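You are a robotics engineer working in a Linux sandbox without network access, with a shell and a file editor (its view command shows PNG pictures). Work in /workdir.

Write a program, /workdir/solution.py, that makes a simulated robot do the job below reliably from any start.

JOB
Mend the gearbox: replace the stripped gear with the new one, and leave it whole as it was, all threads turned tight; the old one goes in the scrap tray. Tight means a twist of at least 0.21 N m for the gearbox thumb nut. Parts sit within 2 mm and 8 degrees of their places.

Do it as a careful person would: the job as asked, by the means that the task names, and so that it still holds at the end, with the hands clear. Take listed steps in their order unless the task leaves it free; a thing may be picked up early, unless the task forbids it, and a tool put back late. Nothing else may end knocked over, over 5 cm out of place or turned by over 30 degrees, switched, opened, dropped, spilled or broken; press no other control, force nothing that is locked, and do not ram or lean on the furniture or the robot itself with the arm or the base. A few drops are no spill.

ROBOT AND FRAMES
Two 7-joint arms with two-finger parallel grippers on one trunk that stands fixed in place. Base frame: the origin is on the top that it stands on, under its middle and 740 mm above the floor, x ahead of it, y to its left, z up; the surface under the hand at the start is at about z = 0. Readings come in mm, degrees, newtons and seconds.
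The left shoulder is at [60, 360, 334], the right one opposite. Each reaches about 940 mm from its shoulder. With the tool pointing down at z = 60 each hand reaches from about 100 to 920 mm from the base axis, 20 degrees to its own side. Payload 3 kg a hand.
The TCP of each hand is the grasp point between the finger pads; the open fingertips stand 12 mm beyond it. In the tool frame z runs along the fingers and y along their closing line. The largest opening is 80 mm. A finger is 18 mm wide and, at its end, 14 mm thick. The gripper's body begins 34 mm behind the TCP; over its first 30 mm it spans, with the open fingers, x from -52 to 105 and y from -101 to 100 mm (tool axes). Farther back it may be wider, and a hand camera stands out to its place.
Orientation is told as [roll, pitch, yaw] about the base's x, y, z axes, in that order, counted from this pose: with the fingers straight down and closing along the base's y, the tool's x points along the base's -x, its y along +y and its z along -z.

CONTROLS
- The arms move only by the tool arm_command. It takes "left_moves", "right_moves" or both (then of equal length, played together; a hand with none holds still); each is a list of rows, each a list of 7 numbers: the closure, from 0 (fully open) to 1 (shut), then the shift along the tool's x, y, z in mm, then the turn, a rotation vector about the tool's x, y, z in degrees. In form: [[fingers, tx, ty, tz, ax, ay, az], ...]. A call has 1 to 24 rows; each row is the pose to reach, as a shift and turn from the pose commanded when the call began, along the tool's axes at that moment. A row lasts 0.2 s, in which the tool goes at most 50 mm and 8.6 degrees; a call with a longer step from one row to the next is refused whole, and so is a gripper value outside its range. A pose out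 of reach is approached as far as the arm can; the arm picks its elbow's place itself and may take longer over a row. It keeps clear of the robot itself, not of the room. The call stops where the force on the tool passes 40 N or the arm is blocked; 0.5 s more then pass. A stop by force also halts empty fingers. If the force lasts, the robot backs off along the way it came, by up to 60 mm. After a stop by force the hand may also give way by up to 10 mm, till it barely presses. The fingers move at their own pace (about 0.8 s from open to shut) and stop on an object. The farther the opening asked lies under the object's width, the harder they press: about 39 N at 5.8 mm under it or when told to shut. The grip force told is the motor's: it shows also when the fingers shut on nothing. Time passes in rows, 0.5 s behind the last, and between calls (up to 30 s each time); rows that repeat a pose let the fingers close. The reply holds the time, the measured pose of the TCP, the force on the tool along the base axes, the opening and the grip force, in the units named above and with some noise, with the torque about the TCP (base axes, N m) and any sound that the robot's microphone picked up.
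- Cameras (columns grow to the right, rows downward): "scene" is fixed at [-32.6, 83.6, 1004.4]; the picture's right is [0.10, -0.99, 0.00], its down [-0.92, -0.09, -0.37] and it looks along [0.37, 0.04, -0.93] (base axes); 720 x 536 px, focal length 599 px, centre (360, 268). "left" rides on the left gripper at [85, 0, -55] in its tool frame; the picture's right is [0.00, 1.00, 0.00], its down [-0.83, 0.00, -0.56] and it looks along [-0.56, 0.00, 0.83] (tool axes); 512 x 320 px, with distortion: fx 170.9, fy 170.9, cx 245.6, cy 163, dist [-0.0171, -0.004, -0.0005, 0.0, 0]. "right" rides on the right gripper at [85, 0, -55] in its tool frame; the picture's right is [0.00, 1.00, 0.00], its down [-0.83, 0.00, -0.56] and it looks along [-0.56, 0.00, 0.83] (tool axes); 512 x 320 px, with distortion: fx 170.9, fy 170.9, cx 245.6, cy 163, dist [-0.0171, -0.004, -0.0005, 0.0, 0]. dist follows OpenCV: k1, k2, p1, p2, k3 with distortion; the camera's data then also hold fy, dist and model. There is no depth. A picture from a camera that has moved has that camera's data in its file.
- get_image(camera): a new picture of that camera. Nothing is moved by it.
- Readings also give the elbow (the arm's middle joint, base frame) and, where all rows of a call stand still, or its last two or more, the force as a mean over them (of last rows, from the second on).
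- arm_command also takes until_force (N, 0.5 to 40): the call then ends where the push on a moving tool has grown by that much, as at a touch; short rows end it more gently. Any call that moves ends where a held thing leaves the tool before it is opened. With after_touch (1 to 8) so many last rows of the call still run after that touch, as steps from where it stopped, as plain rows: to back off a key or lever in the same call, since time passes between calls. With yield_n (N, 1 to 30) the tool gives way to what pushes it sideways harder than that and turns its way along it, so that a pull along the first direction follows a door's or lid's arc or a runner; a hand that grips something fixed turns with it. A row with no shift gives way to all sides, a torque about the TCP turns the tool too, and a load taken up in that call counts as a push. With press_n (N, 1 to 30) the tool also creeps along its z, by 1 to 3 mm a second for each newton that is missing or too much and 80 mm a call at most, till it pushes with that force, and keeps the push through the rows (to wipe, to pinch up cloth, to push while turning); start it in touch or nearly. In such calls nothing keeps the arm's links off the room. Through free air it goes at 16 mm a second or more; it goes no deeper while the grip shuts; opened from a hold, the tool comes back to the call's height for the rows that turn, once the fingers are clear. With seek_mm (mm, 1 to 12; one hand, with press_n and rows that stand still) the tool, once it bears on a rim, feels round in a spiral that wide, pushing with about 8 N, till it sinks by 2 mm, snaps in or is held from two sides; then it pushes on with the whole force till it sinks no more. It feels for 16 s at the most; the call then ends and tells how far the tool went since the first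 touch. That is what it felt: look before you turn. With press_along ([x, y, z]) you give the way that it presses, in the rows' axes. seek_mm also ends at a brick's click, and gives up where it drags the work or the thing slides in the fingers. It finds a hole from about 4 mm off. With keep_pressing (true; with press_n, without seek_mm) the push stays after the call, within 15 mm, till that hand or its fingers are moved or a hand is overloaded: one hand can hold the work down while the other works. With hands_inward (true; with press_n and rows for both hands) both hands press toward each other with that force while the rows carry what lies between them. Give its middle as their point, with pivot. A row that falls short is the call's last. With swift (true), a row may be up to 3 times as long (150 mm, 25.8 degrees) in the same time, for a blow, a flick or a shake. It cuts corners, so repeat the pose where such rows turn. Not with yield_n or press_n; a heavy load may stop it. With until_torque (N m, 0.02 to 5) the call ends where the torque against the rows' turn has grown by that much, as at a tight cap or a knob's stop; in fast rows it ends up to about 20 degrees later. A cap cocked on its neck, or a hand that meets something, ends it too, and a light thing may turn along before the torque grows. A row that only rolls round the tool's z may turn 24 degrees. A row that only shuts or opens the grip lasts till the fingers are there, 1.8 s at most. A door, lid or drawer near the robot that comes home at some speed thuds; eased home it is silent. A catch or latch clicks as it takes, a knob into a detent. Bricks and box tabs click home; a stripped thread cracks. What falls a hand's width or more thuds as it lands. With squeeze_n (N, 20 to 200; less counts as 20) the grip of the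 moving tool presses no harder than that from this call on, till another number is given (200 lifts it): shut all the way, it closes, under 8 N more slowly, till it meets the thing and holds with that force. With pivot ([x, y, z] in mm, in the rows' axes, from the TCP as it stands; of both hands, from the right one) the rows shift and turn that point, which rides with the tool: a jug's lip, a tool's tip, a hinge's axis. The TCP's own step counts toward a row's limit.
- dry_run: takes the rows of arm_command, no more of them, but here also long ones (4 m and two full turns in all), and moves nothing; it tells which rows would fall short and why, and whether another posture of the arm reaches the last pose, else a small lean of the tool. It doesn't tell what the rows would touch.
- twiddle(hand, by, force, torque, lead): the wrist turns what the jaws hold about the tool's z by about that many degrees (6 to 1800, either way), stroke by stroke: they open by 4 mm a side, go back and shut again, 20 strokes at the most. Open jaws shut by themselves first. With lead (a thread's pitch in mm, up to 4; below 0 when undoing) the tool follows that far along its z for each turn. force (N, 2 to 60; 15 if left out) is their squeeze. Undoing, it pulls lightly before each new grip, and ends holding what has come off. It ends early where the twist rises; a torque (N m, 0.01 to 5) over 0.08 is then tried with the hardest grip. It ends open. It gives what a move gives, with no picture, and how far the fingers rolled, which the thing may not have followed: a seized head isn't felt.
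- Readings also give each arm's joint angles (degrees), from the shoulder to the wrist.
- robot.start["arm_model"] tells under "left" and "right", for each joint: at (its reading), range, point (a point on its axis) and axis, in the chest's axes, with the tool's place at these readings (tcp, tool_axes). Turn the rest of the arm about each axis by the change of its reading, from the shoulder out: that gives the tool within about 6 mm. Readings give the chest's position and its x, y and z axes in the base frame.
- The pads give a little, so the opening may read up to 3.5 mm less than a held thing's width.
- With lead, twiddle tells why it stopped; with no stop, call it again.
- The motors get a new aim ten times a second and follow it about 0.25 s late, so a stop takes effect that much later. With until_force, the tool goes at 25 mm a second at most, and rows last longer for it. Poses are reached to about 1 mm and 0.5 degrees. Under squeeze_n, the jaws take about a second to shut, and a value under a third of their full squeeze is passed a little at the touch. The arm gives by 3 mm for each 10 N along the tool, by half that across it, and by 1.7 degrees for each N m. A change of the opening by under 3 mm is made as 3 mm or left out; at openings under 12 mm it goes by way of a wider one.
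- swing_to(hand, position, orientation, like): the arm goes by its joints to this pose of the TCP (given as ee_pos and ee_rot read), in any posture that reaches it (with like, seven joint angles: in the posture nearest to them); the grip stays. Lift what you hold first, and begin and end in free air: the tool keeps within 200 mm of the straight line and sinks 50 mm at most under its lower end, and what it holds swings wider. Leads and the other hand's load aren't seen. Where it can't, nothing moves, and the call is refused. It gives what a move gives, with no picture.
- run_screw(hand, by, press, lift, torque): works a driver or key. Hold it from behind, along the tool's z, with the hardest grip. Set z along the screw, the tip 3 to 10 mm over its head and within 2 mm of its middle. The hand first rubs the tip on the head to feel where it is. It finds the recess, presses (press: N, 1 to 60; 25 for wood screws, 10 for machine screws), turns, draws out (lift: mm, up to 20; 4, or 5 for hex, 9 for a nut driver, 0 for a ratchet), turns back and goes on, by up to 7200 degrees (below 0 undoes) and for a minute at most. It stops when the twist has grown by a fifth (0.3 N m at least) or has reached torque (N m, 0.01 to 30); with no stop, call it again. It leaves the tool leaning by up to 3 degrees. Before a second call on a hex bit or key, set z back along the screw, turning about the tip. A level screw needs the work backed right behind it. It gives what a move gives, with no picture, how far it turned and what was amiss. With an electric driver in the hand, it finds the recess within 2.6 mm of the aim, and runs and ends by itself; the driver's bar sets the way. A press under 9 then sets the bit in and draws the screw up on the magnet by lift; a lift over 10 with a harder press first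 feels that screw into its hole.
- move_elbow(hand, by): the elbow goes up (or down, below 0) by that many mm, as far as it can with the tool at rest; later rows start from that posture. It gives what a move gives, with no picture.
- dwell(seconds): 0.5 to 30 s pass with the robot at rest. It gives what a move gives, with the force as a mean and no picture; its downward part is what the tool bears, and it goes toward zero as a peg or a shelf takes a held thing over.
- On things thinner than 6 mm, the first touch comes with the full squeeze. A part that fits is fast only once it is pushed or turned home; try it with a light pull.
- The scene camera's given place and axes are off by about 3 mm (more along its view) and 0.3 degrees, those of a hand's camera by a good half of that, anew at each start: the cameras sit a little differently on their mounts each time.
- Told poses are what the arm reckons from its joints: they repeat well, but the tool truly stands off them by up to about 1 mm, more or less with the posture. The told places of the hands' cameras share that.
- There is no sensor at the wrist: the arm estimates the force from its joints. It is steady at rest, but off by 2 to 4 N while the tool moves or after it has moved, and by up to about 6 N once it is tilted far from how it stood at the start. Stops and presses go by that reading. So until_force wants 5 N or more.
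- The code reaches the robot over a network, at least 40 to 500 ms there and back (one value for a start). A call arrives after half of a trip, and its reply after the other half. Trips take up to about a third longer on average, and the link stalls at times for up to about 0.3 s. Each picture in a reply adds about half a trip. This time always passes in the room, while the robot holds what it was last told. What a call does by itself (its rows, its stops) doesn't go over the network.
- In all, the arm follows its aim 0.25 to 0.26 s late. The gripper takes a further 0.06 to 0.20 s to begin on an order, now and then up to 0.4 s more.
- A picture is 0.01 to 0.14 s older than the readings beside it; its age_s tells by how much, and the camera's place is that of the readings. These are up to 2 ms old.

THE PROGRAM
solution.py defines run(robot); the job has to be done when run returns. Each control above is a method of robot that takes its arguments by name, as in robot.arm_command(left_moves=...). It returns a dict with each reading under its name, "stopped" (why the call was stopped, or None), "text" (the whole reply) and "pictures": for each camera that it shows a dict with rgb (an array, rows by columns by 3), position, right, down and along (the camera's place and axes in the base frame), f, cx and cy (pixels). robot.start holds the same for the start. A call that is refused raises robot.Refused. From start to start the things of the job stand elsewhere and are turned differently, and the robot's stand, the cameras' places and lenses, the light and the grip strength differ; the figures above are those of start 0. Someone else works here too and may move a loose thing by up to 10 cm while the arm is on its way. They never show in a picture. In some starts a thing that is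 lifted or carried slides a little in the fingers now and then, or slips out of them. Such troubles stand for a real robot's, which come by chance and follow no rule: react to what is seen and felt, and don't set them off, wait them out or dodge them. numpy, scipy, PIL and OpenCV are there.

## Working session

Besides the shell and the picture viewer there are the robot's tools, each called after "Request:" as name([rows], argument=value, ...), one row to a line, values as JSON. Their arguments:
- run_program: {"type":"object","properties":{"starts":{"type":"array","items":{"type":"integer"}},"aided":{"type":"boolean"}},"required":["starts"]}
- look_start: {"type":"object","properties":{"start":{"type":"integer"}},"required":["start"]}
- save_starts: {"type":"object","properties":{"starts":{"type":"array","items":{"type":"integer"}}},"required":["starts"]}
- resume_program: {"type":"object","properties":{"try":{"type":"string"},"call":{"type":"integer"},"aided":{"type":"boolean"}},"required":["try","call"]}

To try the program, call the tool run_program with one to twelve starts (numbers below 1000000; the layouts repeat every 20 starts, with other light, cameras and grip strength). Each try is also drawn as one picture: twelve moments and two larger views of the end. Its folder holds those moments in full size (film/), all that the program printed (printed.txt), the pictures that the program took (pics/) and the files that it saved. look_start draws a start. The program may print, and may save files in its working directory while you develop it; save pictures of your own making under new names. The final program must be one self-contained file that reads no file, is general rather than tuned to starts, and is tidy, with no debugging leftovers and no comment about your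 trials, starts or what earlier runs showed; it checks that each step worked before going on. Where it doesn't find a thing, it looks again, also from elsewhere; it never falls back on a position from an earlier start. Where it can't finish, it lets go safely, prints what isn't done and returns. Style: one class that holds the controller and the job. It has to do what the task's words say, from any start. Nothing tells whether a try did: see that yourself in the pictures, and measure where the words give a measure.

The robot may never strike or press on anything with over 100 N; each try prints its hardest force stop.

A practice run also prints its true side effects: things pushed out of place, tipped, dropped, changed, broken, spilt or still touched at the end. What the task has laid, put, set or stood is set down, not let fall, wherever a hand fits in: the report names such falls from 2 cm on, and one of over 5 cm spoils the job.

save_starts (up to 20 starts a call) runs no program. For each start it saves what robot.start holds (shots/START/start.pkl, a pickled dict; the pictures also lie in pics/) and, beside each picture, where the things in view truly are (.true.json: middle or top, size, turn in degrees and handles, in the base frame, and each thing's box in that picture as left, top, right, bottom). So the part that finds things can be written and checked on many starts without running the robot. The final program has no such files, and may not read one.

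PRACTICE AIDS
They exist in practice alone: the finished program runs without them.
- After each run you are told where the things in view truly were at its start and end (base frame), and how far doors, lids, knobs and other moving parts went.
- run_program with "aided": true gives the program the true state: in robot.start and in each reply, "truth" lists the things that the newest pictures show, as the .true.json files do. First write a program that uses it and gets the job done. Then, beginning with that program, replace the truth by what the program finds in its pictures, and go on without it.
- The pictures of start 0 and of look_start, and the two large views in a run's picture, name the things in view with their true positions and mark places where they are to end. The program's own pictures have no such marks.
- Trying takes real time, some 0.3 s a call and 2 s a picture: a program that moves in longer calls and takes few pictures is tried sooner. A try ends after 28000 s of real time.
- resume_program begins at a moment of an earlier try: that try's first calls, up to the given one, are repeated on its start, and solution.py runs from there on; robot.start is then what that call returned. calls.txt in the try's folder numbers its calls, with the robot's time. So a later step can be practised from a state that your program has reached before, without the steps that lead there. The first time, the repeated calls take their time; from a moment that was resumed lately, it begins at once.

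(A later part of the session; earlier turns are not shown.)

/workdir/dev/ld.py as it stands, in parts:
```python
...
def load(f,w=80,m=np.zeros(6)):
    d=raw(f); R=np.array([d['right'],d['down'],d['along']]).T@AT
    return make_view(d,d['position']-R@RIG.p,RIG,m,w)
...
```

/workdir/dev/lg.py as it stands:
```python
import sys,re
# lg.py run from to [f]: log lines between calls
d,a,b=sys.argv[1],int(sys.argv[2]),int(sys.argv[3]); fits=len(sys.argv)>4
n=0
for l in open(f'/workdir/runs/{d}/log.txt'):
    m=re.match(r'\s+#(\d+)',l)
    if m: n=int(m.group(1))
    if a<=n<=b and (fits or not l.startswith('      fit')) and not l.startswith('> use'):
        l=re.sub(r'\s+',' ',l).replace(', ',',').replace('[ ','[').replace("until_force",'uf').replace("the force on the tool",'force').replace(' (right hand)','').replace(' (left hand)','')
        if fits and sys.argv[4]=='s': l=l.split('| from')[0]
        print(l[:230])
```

Request:
run_program(starts=[1,2,3,4,5,6,7,8])

```text
start 1: the program ran to its end; ended at 278 s after 148 calls; force stops 0; side effects: none; picture: runs/014_start1/film.png
truly, at the start (base frame, mm): gearbox body middle [312.0, 3.0, 42.0], turned -88.0 degrees; camera platform middle [314.0, -37.0, 57.0], turned -88.0 degrees; new gear middle [314.0, -212.0, 15.0], turned -88.0 degrees; bridge bar middle [312.0, 15.0, 66.0], turned -88.0 degrees; gearbox thumb nut middle [312.0, 15.0, 77.0], turned -88.0 degrees; stripped gear middle [313.0, 15.0, 51.0], turned -88.0 degrees; pan scrap top [386.0, 247.0, 4.0], turned -91.0 degrees; gearbox leaflet middle [580.0, 55.0, 133.0], turned -91.0 degrees; scrap tray middle [386.0, 247.0, 15.0], turned -91.0 degrees
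truly, at the end (base frame, mm): gearbox body middle [312.0, 3.0, 42.0], turned -88.0 degrees; camera platform middle [314.0, -37.0, 57.0], turned -88.0 degrees; new gear middle [312.0, 15.0, 51.0], turned -73.0 degrees; bridge bar middle [312.0, 15.0, 66.0], turned 92.0 degrees; gearbox thumb nut middle [176.0, 135.0, 7.0], turned -1.0 degrees; stripped gear middle [379.0, 246.0, 15.0], turned 164.0 degrees; pan scrap top [386.0, 247.0, 4.0], turned -91.0 degrees; gearbox leaflet middle [580.0, 55.0, 133.0], turned -91.0 degrees
   at call 143
Trying again: the hand did not get where it was sent.
   at call 144
Trying again: the hand did not get where it was sent.
   at call 145
Trying again: the hand did not get where it was sent.
   at call 146
Trying again: the hand did not get where it was sent.
   at call 147
Trying again: the hand did not get where it was sent.
   at call 148
ABORT the hand did not get where it was sent
t 277.9 calls 148 twists []

start 2: the program ran to its end; ended at 427 s after 233 calls; force stops 0; side effects: none; picture: runs/014_start2/film.png
truly, at the start (base frame, mm): gearbox body middle [305.0, -100.0, 42.0], turned -90.0 degrees; camera platform middle [305.0, -140.0, 57.0], turned -90.0 degrees; new gear middle [300.0, -315.0, 15.0], turned -90.0 degrees; bridge bar middle [305.0, -88.0, 66.0], turned -90.0 degrees; gearbox thumb nut middle [305.0, -88.0, 77.0], turned -90.0 degrees; stripped gear middle [307.0, -88.0, 51.0], turned -90.0 degrees; pan scrap top [333.0, 135.0, 4.0], turned -91.0 degrees; gearbox leaflet middle [552.0, 19.0, 133.0], turned -81.0 degrees; spares tray middle [335.0, -340.0, 6.0], turned -90.0 degrees; scrap tray middle [333.0, 135.0, 15.0], turned -91.0 degrees
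truly, at the end (base frame, mm): gearbox body middle [305.0, -100.0, 42.0], turned -90.0 degrees; camera platform middle [305.0, -140.0, 57.0], turned -90.0 degrees; new gear middle [305.0, -88.0, 51.0], turned -75.0 degrees; bridge bar middle [305.0, -88.0, 66.0], turned 90.0 degrees; gearbox thumb nut middle [305.0, -88.0, 77.0], turned 16.0 degrees; stripped gear middle [328.0, 136.0, 15.0], turned 157.0 degrees; pan scrap top [333.0, 135.0, 4.0], turned -91.0 degrees
   at call 1
Trying again: the hand did not get where it was sent.
   at call 2
Trying again: the hand did not get where it was sent.
The gearbox is mended.
t 426.9 calls 233 twists [0.41, 0.42, 0.25, 0.12, 0.44, 0.58, 0.57, 0.28]

start 3: the program ran to its end; ended at 305 s after 169 calls; force stops 5, the hardest at 40 N; side effects: none; picture: runs/014_start3/film.png
truly, at the start (base frame, mm): gearbox body middle [200.0, 1.0, 42.0], turned -105.0 degrees; camera platform middle [189.0, -37.0, 57.0], turned -105.0 degrees; new gear middle [250.0, -265.0, 15.0], turned -90.0 degrees; bridge bar middle [203.0, 13.0, 66.0], turned -105.0 degrees; gearbox thumb nut middle [203.0, 13.0, 77.0], turned -105.0 degrees; stripped gear middle [204.0, 12.0, 51.0], turned -105.0 degrees; pan scrap top [286.0, 199.0, 4.0], turned -96.0 degrees; gearbox leaflet middle [538.0, 5.0, 133.0], turned -95.0 degrees; scrap tray middle [286.0, 199.0, 15.0], turned -96.0 degrees
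truly, at the end (base frame, mm): gearbox body middle [200.0, 2.0, 42.0], turned -105.0 degrees; camera platform middle [189.0, -37.0, 57.0], turned -106.0 degrees; new gear middle [203.0, 13.0, 51.0], turned -135.0 degrees; bridge bar middle [203.0, 13.0, 66.0], turned 75.0 degrees; gearbox thumb nut middle [397.0, -162.0, 7.0], turned -58.0 degrees; stripped gear middle [287.0, 194.0, 15.0], turned -134.0 degrees; pan scrap top [286.0, 199.0, 4.0], turned -96.0 degrees; spares tray middle [285.0, -290.0, 6.0], turned -90.0 degrees; gearbox leaflet middle [552.0, 2.0, 133.0], turned -92.0 degrees; scrap tray middle [286.0, 199.0, 15.0], turned -96.0 degrees
   at call 146
Trying again: the fingers did not close well on the thumb nut.
   at call 153
Trying again: the hand did not get where it was sent.
   at call 157
Trying again: the hand did not get where it was sent.
   at call 161
Trying again: the hand did not get where it was sent.
   at call 165
Trying again: the hand did not get where it was sent.
   at call 169
ABORT the hand did not get where it was sent
t 305.4 calls 169 twists []

start 4: the program ran to its end; ended at 500 s after 312 calls; force stops 2, the hardest at 40 N; side effects: none; picture: runs/014_start4/film.png
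truly, at the start (base frame, mm): gearbox body middle [310.0, -142.0, 42.0], turned -81.0 degrees; camera platform middle [316.0, -182.0, 57.0], turned -81.0 degrees; new gear middle [339.0, -355.0, 15.0], turned -81.0 degrees; bridge bar middle [308.0, -131.0, 66.0], turned -81.0 degrees; gearbox thumb nut middle [308.0, -131.0, 77.0], turned -81.0 degrees; stripped gear middle [310.0, -130.0, 51.0], turned -81.0 degrees; pan scrap top [344.0, 127.0, 4.0], turned -108.0 degrees; gearbox leaflet middle [545.0, -18.0, 133.0], turned -91.0 degrees; spares tray middle [377.0, -375.0, 6.0], turned -81.0 degrees; scrap tray middle [344.0, 127.0, 15.0], turned -108.0 degrees
truly, at the end (base frame, mm): gearbox body middle [307.0, -143.0, 42.0], turned -75.0 degrees; camera platform middle [317.0, -182.0, 57.0], turned -74.0 degrees; new gear middle [304.0, -132.0, 51.0], turned -30.0 degrees; bridge bar middle [304.0, -132.0, 66.0], turned -75.0 degrees; gearbox thumb nut middle [304.0, -132.0, 77.0], turned 24.0 degrees; stripped gear middle [346.0, 122.0, 15.0], turned -137.0 degrees; pan scrap top [344.0, 127.0, 4.0], turned -108.0 degrees
   at call 1
Trying again: the hand did not get where it was sent.
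   at call 2
Trying again: the hand did not get where it was sent.
   at call 51
Trying again: the thumb nut has slipped out of the fingers.
   at call 72
Trying again: the thumb nut is stuck.
   at call 165
Trying again: the bridge bar is no longer where it was.
The gearbox is mended.
t 499.8 calls 312 twists [0.01, 0.0, 0.29, 0.04, 0.05, 0.49, 0.43, 0.65]

start 5: the program ran to its end; ended at 459 s after 228 calls; force stops 0; side effects: none; picture: runs/014_start5/film.png
truly, at the start (base frame, mm): gearbox body middle [305.0, 0.0, 42.0], turned -90.0 degrees; camera platform middle [305.0, -40.0, 57.0], turned -90.0 degrees; new gear middle [300.0, -215.0, 15.0], turned -90.0 degrees; bridge bar middle [305.0, 12.0, 66.0], turned -90.0 degrees; gearbox thumb nut middle [305.0, 12.0, 77.0], turned -90.0 degrees; stripped gear middle [307.0, 12.0, 51.0], turned -90.0 degrees; pan scrap top [365.0, 228.0, 4.0], turned -90.0 degrees; gearbox leaflet middle [575.0, 66.0, 133.0], turned -82.0 degrees; scrap tray middle [365.0, 228.0, 15.0], turned -90.0 degrees; spares tray middle [335.0, -240.0, 6.0], turned -90.0 degrees
truly, at the end (base frame, mm): gearbox body middle [305.0, 0.0, 42.0], turned -90.0 degrees; camera platform middle [305.0, -40.0, 57.0], turned -90.0 degrees; new gear middle [305.0, 12.0, 51.0], turned -76.0 degrees; bridge bar middle [305.0, 12.0, 66.0], turned -90.0 degrees; gearbox thumb nut middle [305.0, 12.0, 77.0], turned -8.0 degrees; stripped gear middle [358.0, 227.0, 15.0], turned 165.0 degrees; pan scrap top [365.0, 228.0, 4.0], turned -90.0 degrees
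The gearbox is mended.
t 459.0 calls 228 twists [0.06, 0.11, 0.02, 0.01, 0.04, 0.49, 0.66, 0.59]

start 6: the program ran to its end; ended at 484 s after 229 calls; force stops 0; side effects: none; picture: runs/014_start6/film.png
truly, at the start (base frame, mm): gearbox body middle [255.0, -50.0, 42.0], turned -90.0 degrees; camera platform middle [255.0, -90.0, 57.0], turned -90.0 degrees; new gear middle [250.0, -265.0, 15.0], turned -90.0 degrees; bridge bar middle [255.0, -38.0, 66.0], turned -90.0 degrees; gearbox thumb nut middle [255.0, -38.0, 77.0], turned -90.0 degrees; stripped gear middle [257.0, -38.0, 51.0], turned -90.0 degrees; pan scrap top [318.0, 212.0, 4.0], turned -77.0 degrees; gearbox leaflet middle [545.0, 66.0, 133.0], turned -87.0 degrees; spares tray middle [285.0, -290.0, 6.0], turned -90.0 degrees; scrap tray middle [318.0, 212.0, 15.0], turned -77.0 degrees
truly, at the end (base frame, mm): gearbox body middle [256.0, -50.0, 42.0], turned -90.0 degrees; camera platform middle [255.0, -90.0, 57.0], turned -90.0 degrees; new gear middle [255.0, -38.0, 51.0], turned -61.0 degrees; bridge bar middle [256.0, -38.0, 66.0], turned -90.0 degrees; gearbox thumb nut middle [256.0, -38.0, 77.0], turned -10.0 degrees; stripped gear middle [317.0, 206.0, 15.0], turned 179.0 degrees; pan scrap top [318.0, 212.0, 4.0], turned -77.0 degrees
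The gearbox is mended.
t 483.9 calls 229 twists [-0.05, 0.04, 0.11, 0.27, 0.32, 0.33, 0.48, 0.5]

start 7: the program ran to its end; ended at 458 s after 228 calls; force stops 0; side effects: none; picture: runs/014_start7/film.png
truly, at the start (base frame, mm): gearbox body middle [305.0, 0.0, 42.0], turned -90.0 degrees; camera platform middle [305.0, -40.0, 57.0], turned -90.0 degrees; new gear middle [300.0, -215.0, 15.0], turned -90.0 degrees; bridge bar middle [305.0, 12.0, 66.0], turned -90.0 degrees; gearbox thumb nut middle [305.0, 12.0, 77.0], turned -90.0 degrees; stripped gear middle [307.0, 12.0, 51.0], turned -90.0 degrees; pan scrap top [363.0, 246.0, 4.0], turned -61.0 degrees; gearbox leaflet middle [587.0, -70.0, 133.0], turned -95.0 degrees; scrap tray middle [363.0, 246.0, 15.0], turned -61.0 degrees; spares tray middle [335.0, -240.0, 6.0], turned -90.0 degrees
truly, at the end (base frame, mm): gearbox body middle [306.0, 0.0, 42.0], turned -91.0 degrees; camera platform middle [305.0, -41.0, 57.0], turned -91.0 degrees; new gear middle [306.0, 12.0, 51.0], turned -76.0 degrees; bridge bar middle [306.0, 11.0, 66.0], turned -91.0 degrees; gearbox thumb nut middle [306.0, 12.0, 77.0], turned -14.0 degrees; stripped gear middle [365.0, 246.0, 15.0], turned -136.0 degrees; pan scrap top [363.0, 246.0, 4.0], turned -61.0 degrees
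The gearbox is mended.
t 457.9 calls 228 twists [0.19, 0.19, 0.11, 0.12, 0.32, 0.48, 0.72, 0.71]

start 8: the program ran to its end; ended at 224 s after 98 calls; force stops 0; side effects: none; picture: runs/014_start8/film.png
truly, at the start (base frame, mm): gearbox body middle [253.0, 83.0, 42.0], turned -107.0 degrees; camera platform middle [241.0, 45.0, 57.0], turned -107.0 degrees; new gear middle [300.0, -165.0, 15.0], turned -90.0 degrees; bridge bar middle [256.0, 95.0, 66.0], turned -107.0 degrees; gearbox thumb nut middle [256.0, 95.0, 77.0], turned -107.0 degrees; stripped gear middle [258.0, 94.0, 51.0], turned -107.0 degrees; pan scrap top [375.0, 280.0, 4.0], turned -93.0 degrees; gearbox leaflet middle [630.0, 97.0, 133.0], turned -91.0 degrees; spares tray middle [335.0, -190.0, 6.0], turned -90.0 degrees; scrap tray middle [375.0, 280.0, 15.0], turned -93.0 degrees
truly, at the end (base frame, mm): gearbox body middle [253.0, 83.0, 42.0], turned -107.0 degrees; camera platform middle [241.0, 45.0, 57.0], turned -107.0 degrees; new gear middle [300.0, -165.0, 15.0], turned -90.0 degrees; bridge bar middle [408.0, 90.0, 4.0], turned 165.0 degrees; gearbox thumb nut middle [377.0, -15.0, 7.0], turned 46.0 degrees; stripped gear middle [378.0, 273.0, 15.0], turned -135.0 degrees; pan scrap top [375.0, 280.0, 4.0], turned -93.0 degrees; scrap tray middle [375.0, 280.0, 15.0], turned -93.0 degrees; gearbox leaflet middle [630.0, 97.0, 133.0], turned -91.0 degrees
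   at call 93
Trying again: the hand did not get where it was sent.
   at call 94
Trying again: the hand did not get where it was sent.
   at call 95
Trying again: the hand did not get where it was sent.
   at call 96
Trying again: the hand did not get where it was sent.
   at call 97
Trying again: the hand did not get where it was sent.
   at call 98
ABORT the hand did not get where it was sent
t 223.6 calls 98 twists []
```

```bash
cd /workdir/runs; L="python ../dev/lg.py"; $L 014_start1 140 144; grep -h "#143\|#144" 014_start1/log.txt | cut -c100-600; echo; $L 014_start8 90 94;  grep -h "#93\|#94" 014_start8/log.txt | cut -c100-600; echo; $L 014_start2 1 4; grep -h "#1 " 014_start2/log.txt | cut -c100-600; echo; $L 014_start3 136 157 s | cut -c1-180
```

```text
 #140 t265 l n1 [310.4 15.2 75. ] [-0.1,-0.2,1.6] F [0.4,1.0,1.6] Tz 0.03 w 30.0 g 0.0 left joints allow a turn about the tool's z of: [250.0,-110.0] 
> bring bridge bar gearbox 
> locate bridge bar 
 #141 t268 l n12 [321.5 -7.6 120.2] [0.0,0.2,-66.3] F [-1.1,0.1,-0.2] Tz 0.08 w 30.0 g 0.1 left joints allow a turn about the tool's z of: [190.0,-170.0] 
 #142 look left w 30.0 tcp [321.5,-7.6,120.2] 
 = [311.2 15.3 63. ] yaw 91.5 tilt 0.0 
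> tighten 
> bring thumb nut gearbox 
> locate thumb nut 
 #143 t272 l n20 [358.5 118.2 433.8] [0.1,-0.5,-44.3] F [1.1,0.1,0.5] Tz 0.02 w 30.0 g 0.0 stopped in row 14: the arm was blocked (forearm on something outside); the commanded pose is now the measured one left joints allow a turn 
!! MISHAP the hand did not get where it was sent 
> tighten 
> bring thumb nut gearbox 
> locate thumb nut 
 #144 t273 l n8 [358.2 118.8 435.4] [0.2,-0.5,-44.1] F [0.6,-0.3,0.3] Tz 0.07 w 30.0 g 0.0 stopped in row 2: the arm was blocked (forearm on something outside); the commanded pose is now the measured one left joints allow a turn a
!! MISHAP the hand did not get where it was sent 
> tighten 
> bring thumb nut gearbox 
> locate thumb nut 
topped in row 14 (left hand): the arm was blocked (forearm on something outside); the commanded pose is now the measured one left joints allow a turn about the tool's z of: [260.0, -110.0] the left forearm leant on something, up to 45 N hardest press of base, trunk or arm so far: 36 N
topped in row 2 (left hand): the arm was blocked (forearm on something outside); the commanded pose is now the measured one left joints allow a turn about the tool's z of: [260.0, -110.0] the left forearm leant on something, up to 28 N hardest press of base, trunk or arm so far: 36 N

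 #90 t213 r n5 [384.2 299.5 120.3] [0.0,0.2,75.4] F [1.0,-0.9,-3.1] Tz -0.01 w 30.8 g 0.0 right joints allow a turn about the tool's z of: [150.0,-220.0] 
 #91 look right w 30.8 tcp [384.2,299.5,120.3] 
 = [377. 274.6 3.2] yaw -0.3 tilt 0.6 
> bring new gear gearbox 
> locate new gear 
 #92 t217 r n22 [383.6 296.6 330.5] [0.0,0.1,75.4] F [1.5,-1.5,1.5] Tz -0.05 w 30.8 g 0.1 right hand out of reach,approached as far as the arm can: row 9 (row 9: the arm would meet the other arm; short by 37.0 mm and 3.0 degrees) 
 #93 t218 r n4 [383.5 296.6 330.2] [0.0,0.1,75.4] F [1.6,-1.5,1.4] Tz -0.06 w 30.8 g 0.0 right hand out of reach,approached as far as the arm can: row 1 (row 1: the arm would meet the other arm; short by 39.0 mm and 5.0 degrees) r
!! MISHAP the hand did not get where it was sent 
> bring new gear gearbox 
> locate new gear 
 #94 t219 r n18 [383.5 296.6 330.3] [0.0,0.1,75.4] F [1.7,-1.5,1.4] Tz -0.06 w 30.8 g 0.0 right hand out of reach,approached as far as the arm can: row 1 (row 1: the arm would meet the other arm; short by 39.0 mm and 3.0 degrees) 
!! MISHAP the hand did not get where it was sent 
> bring new gear gearbox 
> locate new gear 
ght hand out of reach, approached as far as the arm can: row 1 (row 1: the arm would meet the other arm; short by 39.0 mm and 5.0 degrees) right joints allow a turn about the tool's z of: [140.0, -140.0]
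ight hand out of reach, approached as far as the arm can: row 1 (row 1: the arm would meet the other arm; short by 39.0 mm and 3.0 degrees) right joints allow a turn about the tool's z of: [140.0, -140.0]

 #1 t3 l n12 [435.5 303.2 586.5] [-0.3,-0.1,-1.0] F [0.0,-0.3,-0.5] Tz 0.1 w 80.1 g 0.1 stopped in row 12: the arm was blocked (forearm on something outside); the commanded pose is now the measured one left joints allow a turn abo
!! MISHAP the hand did not get where it was sent 
> find_things 
 #2 t5 l n2 [433.2 322.2 605.5] [-0.2,-0.1,-0.6] F [-0.6,-0.6,-0.5] Tz -0.09 w 80.1 g 0.0 stopped in row 2: the arm was blocked (forearm on something outside); the commanded pose is now the measured one left joints allow a turn ab
!! MISHAP the hand did not get where it was sent 
> find_things 
 #3 t6 l n1 [430.1 340.1 620.7] [-0.3,-0.2,-0.1] F [0.9,-1.0,-1.6] Tz -0.06 w 80.1 g 0.1 left joints allow a turn about the tool's z of: [300.0,-120.0] hardest press of base,trunk or arm so far: 47 N 
> survey new gear 
 #4 t9 r n10 [349.8 -49.6 329.7] [-0.3,20.0,-0.1] F [0.0,0.1,0.2] Tz -0.03 w 80.1 g 0.1 right joints allow a turn about the tool's z of: [90.0,-240.0] hardest press of base,trunk or arm so far: 47 N 
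ped in row 12 (left hand): the arm was blocked (forearm on something outside); the commanded pose is now the measured one left joints allow a turn about the tool's z of: [300.0, -120.0] the left forearm leant on something, up to 21 N

 #136 t268 l n6 [315.1 -139.2 120. ] [-0.2,-0.1,-93.5] F [-0.8,0.2,-1.3] Tz -0.02 w 30.1 g 0.1 left joints allow a turn about the tool's z of: [170.0,-150.0] head pan,tilt: [-10.5,
 #137 look left w 30.1 tcp [315.1,-139.2,120.0] 
 fit thumb nut 1 q 1.00 [318.3 -113.2 0.6] yaw 0.0 tilt 1.0 
 = [318.3 -113.2 0.6] yaw 0.0 tilt 1.0 
> pick thumb nut 
> reach_for thumb nut 
 #138 t270 l n1 [315.4 -138.3 120. ] [-0.2,-0.1,-93.5] F [0.4,0.8,-0.4] Tz -0.09 w 41.9 g 0.1 left joints allow a turn about the tool's z of: [170.0,-150.0] head pan,tilt: [-10.5,6
 #139 t273 l n11 [318.7 -115. 41. ] [1.0,0.3,-30.1] F [-1.3,0.8,0.4] Tz -0.03 w 41.9 g 0.0 left joints allow a turn about the tool's z of: [220.0,-40.0] head pan,tilt: [-10.5,69.7]
 #140 look left w 41.9 tcp [318.7,-115.0,41.0] 
 fit thumb nut 2 q 0.99 [318.3 -113.3 1. ] yaw 0.0 tilt 0.9 
 #141 t274 l n1 [317.9 -112.6 39.9] [0.0,-0.1,-30.1] F [0.0,0.2,-1.0] Tz -0.1 w 41.9 g 0.0 left joints allow a turn about the tool's z of: [220.0,-50.0] head pan,tilt: [-10.5,69.7]
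 #142 t274 l n1 [318.8 -112.9 40. ] [0.0,-0.1,-30.1] F [-0.4,0.8,-0.8] Tz -0.02 w 41.9 g 0.0 left joints allow a turn about the tool's z of: [220.0,-50.0] head pan,tilt: [-10.5,69.
 #143 t275 l n1 [318.8 -114. 41.2] [-0.2,0.3,-29.7] F [1.4,0.5,-0.9] Tz -0.12 w 41.9 g 0.1 left joints allow a turn about the tool's z of: [220.0,-50.0] head pan,tilt: [-10.5,69.7]
 #144 t276 l n1 [318.3 -113.7 40.8] [-0.1,0.2,-29.8] F [0.8,0.5,-1.1] Tz -0.09 w 41.9 g 0.1 left joints allow a turn about the tool's z of: [220.0,-50.0] head pan,tilt: [-10.5,69.7
 #145 t279 l n11 {'uf': 8} [318.2 -113.1 15.5] [-0.1,0.2,-29.8] F [1.0,-0.4,0.2] Tz 0.01 w 41.9 g 0.1 left joints allow a turn about the tool's z of: [220.0,-20.0] head pan,tilt: [
 #146 t280 l n1 [318.1 -113.1 15.5] [-0.1,0.2,-29.8] F [1.1,-0.3,0.2] Tz 0.01 w 0.0 g 33.7 left joints allow a turn about the tool's z of: [220.0,-20.0] head pan,tilt: [-10.5,69.7]
!! MISHAP the fingers did not close well on the thumb nut 
 #147 t282 l n1 [318.2 -113. 15.5] [-0.1,0.2,-29.8] F [1.1,-0.4,0.2] Tz 0.0 w 35.8 g 0.0 left joints allow a turn about the tool's z of: [220.0,-20.0] head pan,tilt: [-10.5,69.7] 
> tighten 
> bring thumb nut gearbox 
> locate thumb nut 
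 #148 t284 l n12 [316.8 -138.4 120.4] [0.1,0.2,-93.8] F [0.8,-0.4,-0.4] Tz -0.19 w 35.8 g 0.0 left joints allow a turn about the tool's z of: [170.0,-150.0] head pan,tilt: [-10.5,6
 #149 look left w 35.8 tcp [316.8,-138.4,120.4] 
 fit thumb nut 1 q 0.98 [397.5 -159.2 2. ] yaw 0.0 tilt 0.6 
 #150 t286 l n4 [405.9 -182.3 119.2] [0.2,0.0,-68.8] F [-0.9,0.6,-1.3] Tz 0.03 w 35.8 g 0.0 left joints allow a turn about the tool's z of: [190.0,-110.0] head pan,tilt: [-10.5,69.
 #151 look left w 35.8 tcp [405.9,-182.3,119.2] 
 fit thumb nut 1 q 0.98 [397.7 -160.4 1.1] yaw 0.0 tilt 0.9 
 = [397.7 -160.4 1.1] yaw 0.0 tilt 0.9 
> pick thumb nut 
> reach_for thumb nut 
 #152 t287 l n1 [405.8 -182. 119.1] [0.3,-0.2,-69.0] F [-0.9,0.2,-1.2] Tz 0.03 w 41.9 g 0.0 left joints allow a turn about the tool's z of: [190.0,-110.0] head pan,tilt: [-10.5,69.
 #153 t289 l n4 [397.1 -161.2 81.7] [-0.1,0.7,-74.7] F [0.6,-0.2,-0.4] Tz -0.05 w 41.9 g 0.1 stopped in row 4: force passed its limit at 40 N (the readings are from after the stop)
!! MISHAP the hand did not get where it was sent 
> tighten 
> bring thumb nut gearbox 
> locate thumb nut 
 #154 t290 l n3 [406.7 -184.6 119.8] [-0.3,0.5,-68.9] F [0.1,-0.3,-0.6] Tz 0.0 w 41.9 g 0.1 left joints allow a turn about the tool's z of: [190.0,-110.0] head pan,tilt: [-10.5,69.
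 #155 look left w 41.9 tcp [406.7,-184.6,119.8] 
 fit thumb nut 1 q 1.00 [397.8 -160.4 1. ] yaw 0.0 tilt 0.6 
 = [397.8 -160.4 1. ] yaw 0.0 tilt 0.6 
> pick thumb nut 
> reach_for thumb nut 
 #156 t291 l n1 [407. -184.3 120. ] [-0.3,0.4,-68.9] F [0.1,0.3,-0.7] Tz -0.15 w 41.9 g 0.0 left joints allow a turn about the tool's z of: [190.0,-110.0] head pan,tilt: [-10.5,69.
 #157 t293 l n4 [398.3 -163.4 49. ] [0.8,0.6,-75.2] F [-0.2,1.2,-0.9] Tz 0.0 w 41.9 g 0.1 stopped in row 4: force passed its limit at 40 N (the readings are from after the stop); t
!! MISHAP the hand did not get where it was sent 
> tighten 
> bring thumb nut gearbox 
> locate thumb nut 
```

View /workdir/runs/014_start3/film.png

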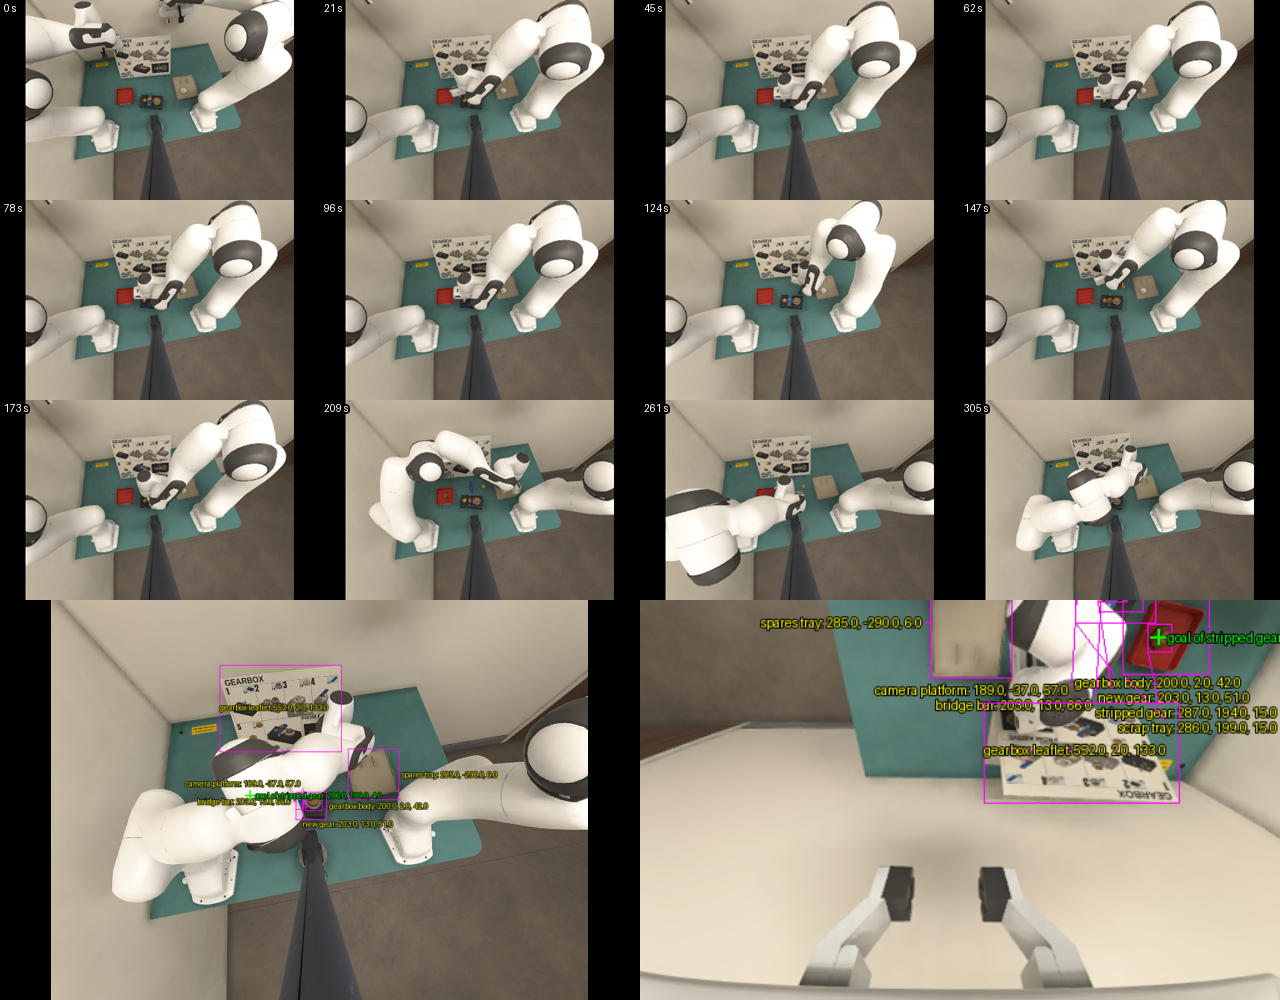

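```bash
cd /workdir/dev; cat kin.py; python - <<'E'
import pickle,numpy as np
for s in range(20):
    S=pickle.load(open(f'/workdir/shots/{s}/start.pkl','rb'))
    print(s,'L',np.round(S['left_ee_pos']).astype(int),np.round(S['left_joint angles']).astype(int),np.round(S['left_elbow']).astype(int),'R',np.round(S['right_ee_pos']).astype(int),np.round(S['right_joint angles']).astype(int),np.round(S['right_elbow']).astype(int), S.get('head pan, tilt',''))
print(S.keys()); print(S['arm_model']['left'])
E
grep -h "leant\|hardest" ../runs/01[34]*/log.txt | grep -o "the [a-z]* [a-z]* leant.*" | sort | uniq -c; grep -l "hardest press" ../runs/01[34]*/log.txt; python lg.py 014_start4 46 82 s | cut -c1-150 | sed 's/[a-z]* joints allow.*//'
```

```text
import numpy as np, pickle
from scipy.spatial.transform import Rotation as Rot
from scipy.optimize import least_squares
DOWN = np.diag([-1.0, 1.0, -1.0])
def rot(yaw=0, pitch=0, roll=0):
    return Rot.from_euler('xyz', [roll, pitch, yaw], degrees=True).as_matrix() @ DOWN
st = pickle.load(open('/workdir/shots/0/start.pkl','rb'))
def fk(h, q):
    m = st['arm_model'][h]
    R = np.eye(3); t = np.array(st['chest position'], float); pts=[]
    for p, a, d in zip(m['point'], m['axis'], np.radians(np.array(q) - m['at'])):
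        p = np.array(p); Rj = Rot.from_rotvec(np.array(a)/np.linalg.norm(a) * d).as_matrix()
        pts.append(R @ p + t)
        t = t + R @ (p - Rj @ p); R = R @ Rj
    return R @ np.array(m['tcp']) + t, R @ np.array(m['tool_axes']).T, pts
def ik(h, p, R, q0, j3=None):
    def f(q):
        a, b, _ = fk(h, q)
        r = [*(a - p), *(Rot.from_matrix(R.T @ b).as_rotvec() * 300)]
        if j3 is not None: r.append((q[4] - j3) * 1)
        return r
    s = least_squares(f, q0)
    return s.x, np.abs(s.fun).max()
if __name__ == '__main__':
    print(fk('right', [-28.3, -69.2, 84.8, 173.7, 82.5, 70.0, -22.1]))
    for z in (15, 80, 130, 200):
      for r in (212, 250, 272, 300, 340, 400):
        out=[]
        for j5 in (0, -30, -60, -90):
            q, e = ik('right', np.array([60+r, -360, z]), rot(0), [-j5*0.0, 10, j5*0.3, 150, j5, 30, 0], j5)
            out.append(f"{np.round(q).astype(int).tolist()} e{e:.0f} el{np.round(fk('right',q)[2][3]).astype(int).tolist()}")
        print(z, r, ' | '.join(out))
0 L [535 394 336] [ -4 -12   0 132   0  60  -4] [ 73 361 660] R [484 -44 259] [ 32   2   5 128   0  50  37] [ 134 -306  647] 
1 L [564 288 272] [  5  -2   3 131   0  52   8] [129 349 653] R [ 646 -210  352] [ 10   9   5 104  -1  67  15] [ 188 -331  633] 
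2 L [485  16 332] [ 35   0   4 119   0  61  39] [124 309 650] R [ 449 -375  350] [ -2 -29   0 145  -1  64  -2] [ -20 -359  651] 
3 L [493 214 274] [ -4 -12  22 140   6  51  14] [ 70 330 659] R [ 588 -236  360] [  9  -2   5 117   0  65  13] [ 129 -343  653] [-10.5, 69.7]
4 L [484  14 328] [ 36   0   4 119   0  61  39] [125 307 650] R [ 462 -488  314] [-18 -21   1 143   0  57 -18] [  28 -348  659] 
5 L [511 228 284] [  9 -10   7 137   2  52  15] [ 85 346 659] R [ 611 -256  310] [  6   3   5 118   0  59  11] [ 160 -343  645] 
6 L [542 112 280] [ 23   2   4 124   0  54  27] [145 317 646] R [ 472 -301  285] [  4 -20   4 147   2  53   7] [  32 -357  659] 
7 L [522 201 300] [ 13  -8   6 133   1  55  18] [ 95 344 658] R [ 578 -222  288] [ 10   1   5 125   0  54  15] [ 143 -338  649] [21.8, 57.8]
8 L [515 431 312] [ -9 -14   0 137   0  57  -9] [ 66 360 661] R [ 566 -128  251] [ 19   7   6 123  -1  51  25] [ 170 -313  638] 
9 L [448 457 345] [-13 -27  -1 144   0  63 -14] [ -6 345 653] R [555 -72 352] [ 26   3   5 111   0  65  30] [ 148 -310  645] 
10 L [589 228 290] [ 10   2   4 123   0  55  14] [151 338 647] R [ 626 -236  340] [  7   5   5 111   0  64  13] [ 168 -339  641] 
11 L [445 504 335] [-21 -24   0 143   0  61 -20] [ 10 341 656] R [578  40 272] [33 22  5 98 -2 60 39] [ 217 -248  598] 
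12 L [551 101 294] [ 22   3   6 120   0  56  28] [150 315 645] R [ 535 -382  301] [ -3 -10   1 135   0  55  -3] [  85 -361  660] 
13 L [632 109 288] [ 19  16   5 105  -2  60  25] [212 300 617] R [ 477 -388  309] [ -4 -21   0 144   0  57  -4] [  23 -357  659] 
14 L [616 303 252] [  4   7   2 122   0  51   6] [181 349 637] R [ 535 -165  338] [ 16  -6   6 125   1  61  22] [ 104 -338  657] 
15 L [593 306 271] [  3   2   2 126   0  52   6] [152 351 647] R [ 508 -221  327] [ 11 -13   6 134   2  59  16] [  67 -350  660] 
16 L [415 442 361] [-10 -34  -2 147  -1  67 -12] [-48 344 642] R [542 -14 354] [ 31   7   5 107  -1  67  36] [ 159 -292  638] 
17 L [593 260 279] [  7   2   4 124   0  54  11] [154 343 646] R [ 533 -211  355] [ 12 -10   5 126   1  64  17] [  86 -347  659] 
18 L [470 267 345] [  7 -23   5 140   2  62  11] [ 12 359 657] R [ 627 -256  293] [  5   7   6 116  -1  57  11] [ 179 -342  638] 
19 L [464 352 307] [  0 -23   2 147   1  57   1] [ 10 357 657] R [ 601 -194  283] [ 12   6   5 118  -1  56  18] [ 170 -329  640] 
dict_keys(['stopped', 'text', 't', 'left_ee_pos', 'left_ee_rot', 'left_contact_force', 'left_ft_torque', 'left_gripper_width', 'left_grasp_force', 'left_joint angles', 'left_elbow', 'right_ee_pos', 'right_ee_rot', 'right_contact_force', 'right_ft_torque', 'right_gripper_width', 'right_grasp_force', 'right_joint angles', 'right_elbow', 'chest position', 'chest axes', 'pictures', 'arm_model'])
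{'at': [-0.43, -23.42, 1.52, 146.84, 0.76, 56.56, 0.57], 'range': [[-164.0, 164.0], [-99.0, 99.0], [-164.0, 164.0], [6.0, 174.0], [-164.0, 164.0], [-33.0, 179.0], [-209.0, 119.0]], 'point': [[60.0, 360.0, 0.0], [60.0, 360.0, 0.0], [-65.6, 359.0, 290.0], [10.1, 357.4, 322.8], [376.0, 352.8, 180.1], [376.0, 352.8, 180.1], [464.0, 351.9, 73.1]], 'axis': [[0.0, 0.0, -1.0], [-0.0076, 1.0, 0.0], [0.3974, 0.003, -0.9176], [0.0168, 0.9998, 0.0106], [-0.8345, 0.0082, 0.5509], [0.0095, 1.0, -0.0005], [-0.0001, 0.0005, 1.0]], 'slides': [False, False, False, False, False, False, False], 'tcp': [464.0, 351.8, -26.9], 'tool_axes': [[-1.0, -0.0003, -0.0001], [-0.0003, 1.0, -0.0005], [0.0001, -0.0005, -1.0]]}
      1 the left forearm leant on something, up to 16 N
      1 the left forearm leant on something, up to 21 N
      1 the left forearm leant on something, up to 28 N hardest press of base, trunk or arm so far: 36 N
      1 the left forearm leant on something, up to 32 N hardest press of base, trunk or arm so far: 36 N
      1 the left forearm leant on something, up to 45 N hardest press of base, trunk or arm so far: 36 N
      2 the left forearm leant on something, up to 47 N hardest press of base, trunk or arm so far: 47 N
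      1 the left forearm leant on something, up to 50 N hardest press of base, trunk or arm so far: 49 N
      1 the left forearm leant on something, up to 51 N hardest press of base, trunk or arm so far: 45 N
      1 the left forearm leant on something, up to 55 N hardest press of base, trunk or arm so far: 53 N
../runs/014_start1/log.txt
../runs/014_start2/log.txt
../runs/014_start4/log.txt
 #46 t110 r n9 [307.8 -130.5 91.3] [0.2,-0.3,144.7] F [-4.5,2.3,-0.2] Tz -0.02 w 26.5 g 45.7 
 #47 t112 r n6 [308.9 -131.6 93. ] [-0.1,0.0,54.3] F [0.6,-0.8,0.7] Tz -0.05 w 36.7 g 0.0 
 #48 look right w 36.7 tcp [308.9,-131.6,93.0] 
 fit gearbox 1 q 0.76 [308.5 -130.4 0. ] yaw 99.2 tilt 0.0 
 fit thumb nut 1 q 0.50 [308.5 -130.4 68.4] yaw 99.2 tilt 0.2 
 fit thumb nut 1 q 0.95 [308.6 -130.4 78.2] yaw 99.2 tilt 0.3 
 #49 t113 r n1 [308.2 -131. 92.8] [-0.1,0.0,54.5] F [-1.5,1.7,1.4] Tz -0.04 w 26.5 g 46.3 
> lift 
 #50 t114 r n4 {'uf': 12} [308.5 -131.3 104. ] [-0.1,0.0,54.4] F [-0.6,-1.2,-0.9] Tz -0.13 w 26.5 g 46.1 
 grasp [-0.7 0. 14.6] [0. 0. 0.] 
> park 
> set_down 
 #51 t116 r n9 [291.8 -103.9 120.3] [0.0,0.0,63.9] F [-0.4,-1.3,0.5] Tz 0.09 w 0.0 g 35.5 stopped in row 4: the held thing left the tool; the commande
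!! MISHAP the thumb nut has slipped out of the fingers 
 #52 t117 r n1 [291.9 -104. 120.3] [0.0,0.0,63.9] F [-0.3,-1.4,0.5] Tz 0.07 w 36.0 g 0.1 
> bring thumb nut gearbox 
> locate thumb nut 
 #53 t118 r n1 [304.6 -81.8 120. ] [0.0,0.1,60.0] F [-1.0,-2.2,0.5] Tz 0.1 w 36.0 g 0.1 
 #54 look right w 36.0 tcp [304.6,-81.8,120.0] 
 fit gearbox 1 q 0.91 [308.2 -131. 0. ] yaw 99.1 tilt 0.0 
 fit thumb nut 1 q 0.27 [308.2 -131. 69.3] yaw 99.1 tilt 0.1 
 fit thumb nut 1 q 0.84 [308.2 -130.8 78. ] yaw 99.1 tilt 0.5 
 #55 t119 r n1 [322.2 -110.3 120.2] [0.0,-0.1,54.4] F [-0.8,2.7,0.1] Tz -0.06 w 36.0 g 0.0 
 #56 look right w 36.0 tcp [322.2,-110.3,120.2] 
 fit gearbox 1 q 0.99 [308.1 -130.7 0. ] yaw 99.1 tilt 0.0 
 fit thumb nut 1 q 0.48 [308.1 -130.7 69.4] yaw 99.1 tilt 0.2 
 fit thumb nut 1 q 0.95 [308.1 -130.6 78.1] yaw 99.1 tilt 0.1 
 = [308.1 -130.7 78.1] yaw 99.1 tilt 0.0 
> pick thumb nut 
> reach_for thumb nut 
 #57 t120 r n1 [322.1 -110.1 120.2] [-0.1,-0.1,54.4] F [-0.8,2.6,0.2] Tz -0.06 w 36.0 g 0.1 
 #58 t121 r n2 [308.7 -131.2 117.1] [0.0,-0.2,39.2] F [-0.4,0.5,0.8] Tz 0.03 w 36.0 g 0.0 
 #59 look right w 36.0 tcp [308.7,-131.2,117.1] 
 fit gearbox 1 q 0.99 [308.4 -130.6 0. ] yaw 99.1 tilt 0.0 
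 #60 t122 r n1 [307.8 -130.5 118.3] [-0.1,-0.1,39.4] F [-1.2,-0.2,0.5] Tz 0.06 w 36.0 g 0.1 
 #61 t122 r n1 [308.6 -130.1 117.1] [0.1,0.4,39.1] F [-1.9,0.0,0.6] Tz 0.01 w 36.0 g 0.0 
 #62 t123 r n1 [308.4 -130.7 117.7] [0.1,0.3,39.2] F [-2.0,0.0,0.1] Tz 0.01 w 36.0 g 0.1 
 #63 t126 r n10 {'uf': 8} [308.6 -130.7 93.1] [0.3,-0.1,39.1] F [0.0,-1.6,0.0] Tz 0.02 w 36.0 g 0.1 
> run_nut 
 #64 t128 r n6 [307.9 -130.8 92.1] [-0.1,0.3,-35.7] F [-1.7,-0.6,1.4] Tz 0.06 w 36.0 g 0.0 
 #65 t130 r n9 [308.1 -131.1 92.2] [0.1,-0.1,145.0] F [-1.3,-1.9,0.3] Tz 0.01 w 26.5 g 46.2 
 #66 t133 r n10 [308.3 -130.5 92.7] [0.1,0.0,-35.9] F [-0.5,0.1,-0.5] Tz 0.03 w 36.4 g 0.1 
 #67 t136 r n9 [308. -132.2 92.2] [0.0,-0.4,144.7] F [-3.1,-2.2,-0.1] Tz -0.02 w 26.5 g 46.0 
 #68 t138 r n6 [308.2 -130.9 92.5] [0.3,-0.3,54.3] F [-1.2,-1.0,1.2] Tz -0.04 w 36.7 g 0.1 
 #69 look right w 36.7 tcp [308.2,-130.9,92.5] 
 fit gearbox 1 q 0.82 [307.6 -131.4 0. ] yaw 102.8 tilt 0.0 
 fit thumb nut 1 q 0.42 [307.5 -131.4 68.4] yaw 102.8 tilt 0.2 
 fit thumb nut 1 q 0.90 [307.6 -131.3 78.1] yaw 102.8 tilt 0.2 
 #70 t140 r n1 [308. -130.7 92.5] [0.4,-0.2,54.5] F [-3.1,0.2,1.8] Tz -0.01 w 26.5 g 46.0 
> lift 
 #71 t141 r n4 {'uf': 12} [308. -130.5 92.7] [0.3,-0.2,54.4] F [-0.8,-0.5,0.6] Tz 0.03 w 26.5 g 46.1 stopped in row 3: force changed by as much as was
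> release 
 #72 t142 r n1 [308.9 -131.3 92.7] [0.3,-0.2,54.4] F [-1.0,-0.1,-0.2] Tz -0.03 w 36.4 g 0.1 
!! MISHAP the thumb nut is stuck 
> bring thumb nut gearbox 
> locate thumb nut 
 #73 t143 r n3 [321.6 -110.6 120.1] [-0.2,0.2,54.4] F [-1.5,-0.7,-0.7] Tz -0.03 w 36.4 g 0.1 
 #74 look right w 36.4 tcp [321.6,-110.6,120.1] 
 fit gearbox 1 q 0.92 [306.8 -131.5 0. ] yaw 103.0 tilt 0.0 
 fit thumb nut 1 q 0.33 [306.8 -131.6 69.4] yaw 103.0 tilt 0.3 
 fit thumb nut 1 q 0.84 [306.9 -131.6 78.3] yaw 103.0 tilt 0.4 
 = [306.8 -131.5 78.3] yaw 103.0 tilt 0.0 
> pick thumb nut 
> reach_for thumb nut 
 #75 t144 r n1 [321.4 -110.7 120.1] [-0.2,0.0,54.4] F [-1.6,-0.7,-0.7] Tz -0.02 w 36.4 g 0.3 
 #76 t145 r n2 [307.1 -130.8 117.7] [-0.1,-0.1,43.1] F [-0.6,0.5,-0.1] Tz 0.02 w 36.4 g 0.0 
 #77 look right w 36.4 tcp [307.1,-130.8,117.7] 
 fit gearbox 1 q 0.98 [306.9 -131.6 0. ] yaw 103.1 tilt 0.0 
 #78 t146 r n1 [306.7 -131.7 117.7] [-0.1,0.0,43.2] F [-0.3,0.7,-0.2] Tz -0.04 w 36.4 g 0.1 
 #79 t149 r n10 {'uf': 8} [306.6 -132. 93. ] [-0.1,0.0,43.1] F [-2.1,1.2,1.1] Tz 0.09 w 36.4 g 0.1 
> run_nut 
 #80 t150 r n6 [306.1 -131.8 92.5] [-0.2,0.0,-35.4] F [-0.4,0.0,1.0] Tz 0.02 w 36.4 g 0.0 
 #81 t153 r n9 [306.6 -132.1 92.5] [0.2,0.1,145.1] F [-0.1,0.1,-1.0] Tz -0.07 w 26.5 g 45.5 
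 #82 t156 r n10 [306.3 -131.8 92.6] [-0.2,0.2,-35.5] F [0.1,-0.7,-1.2] Tz -0.02 w 36.4 g 0.0 
```

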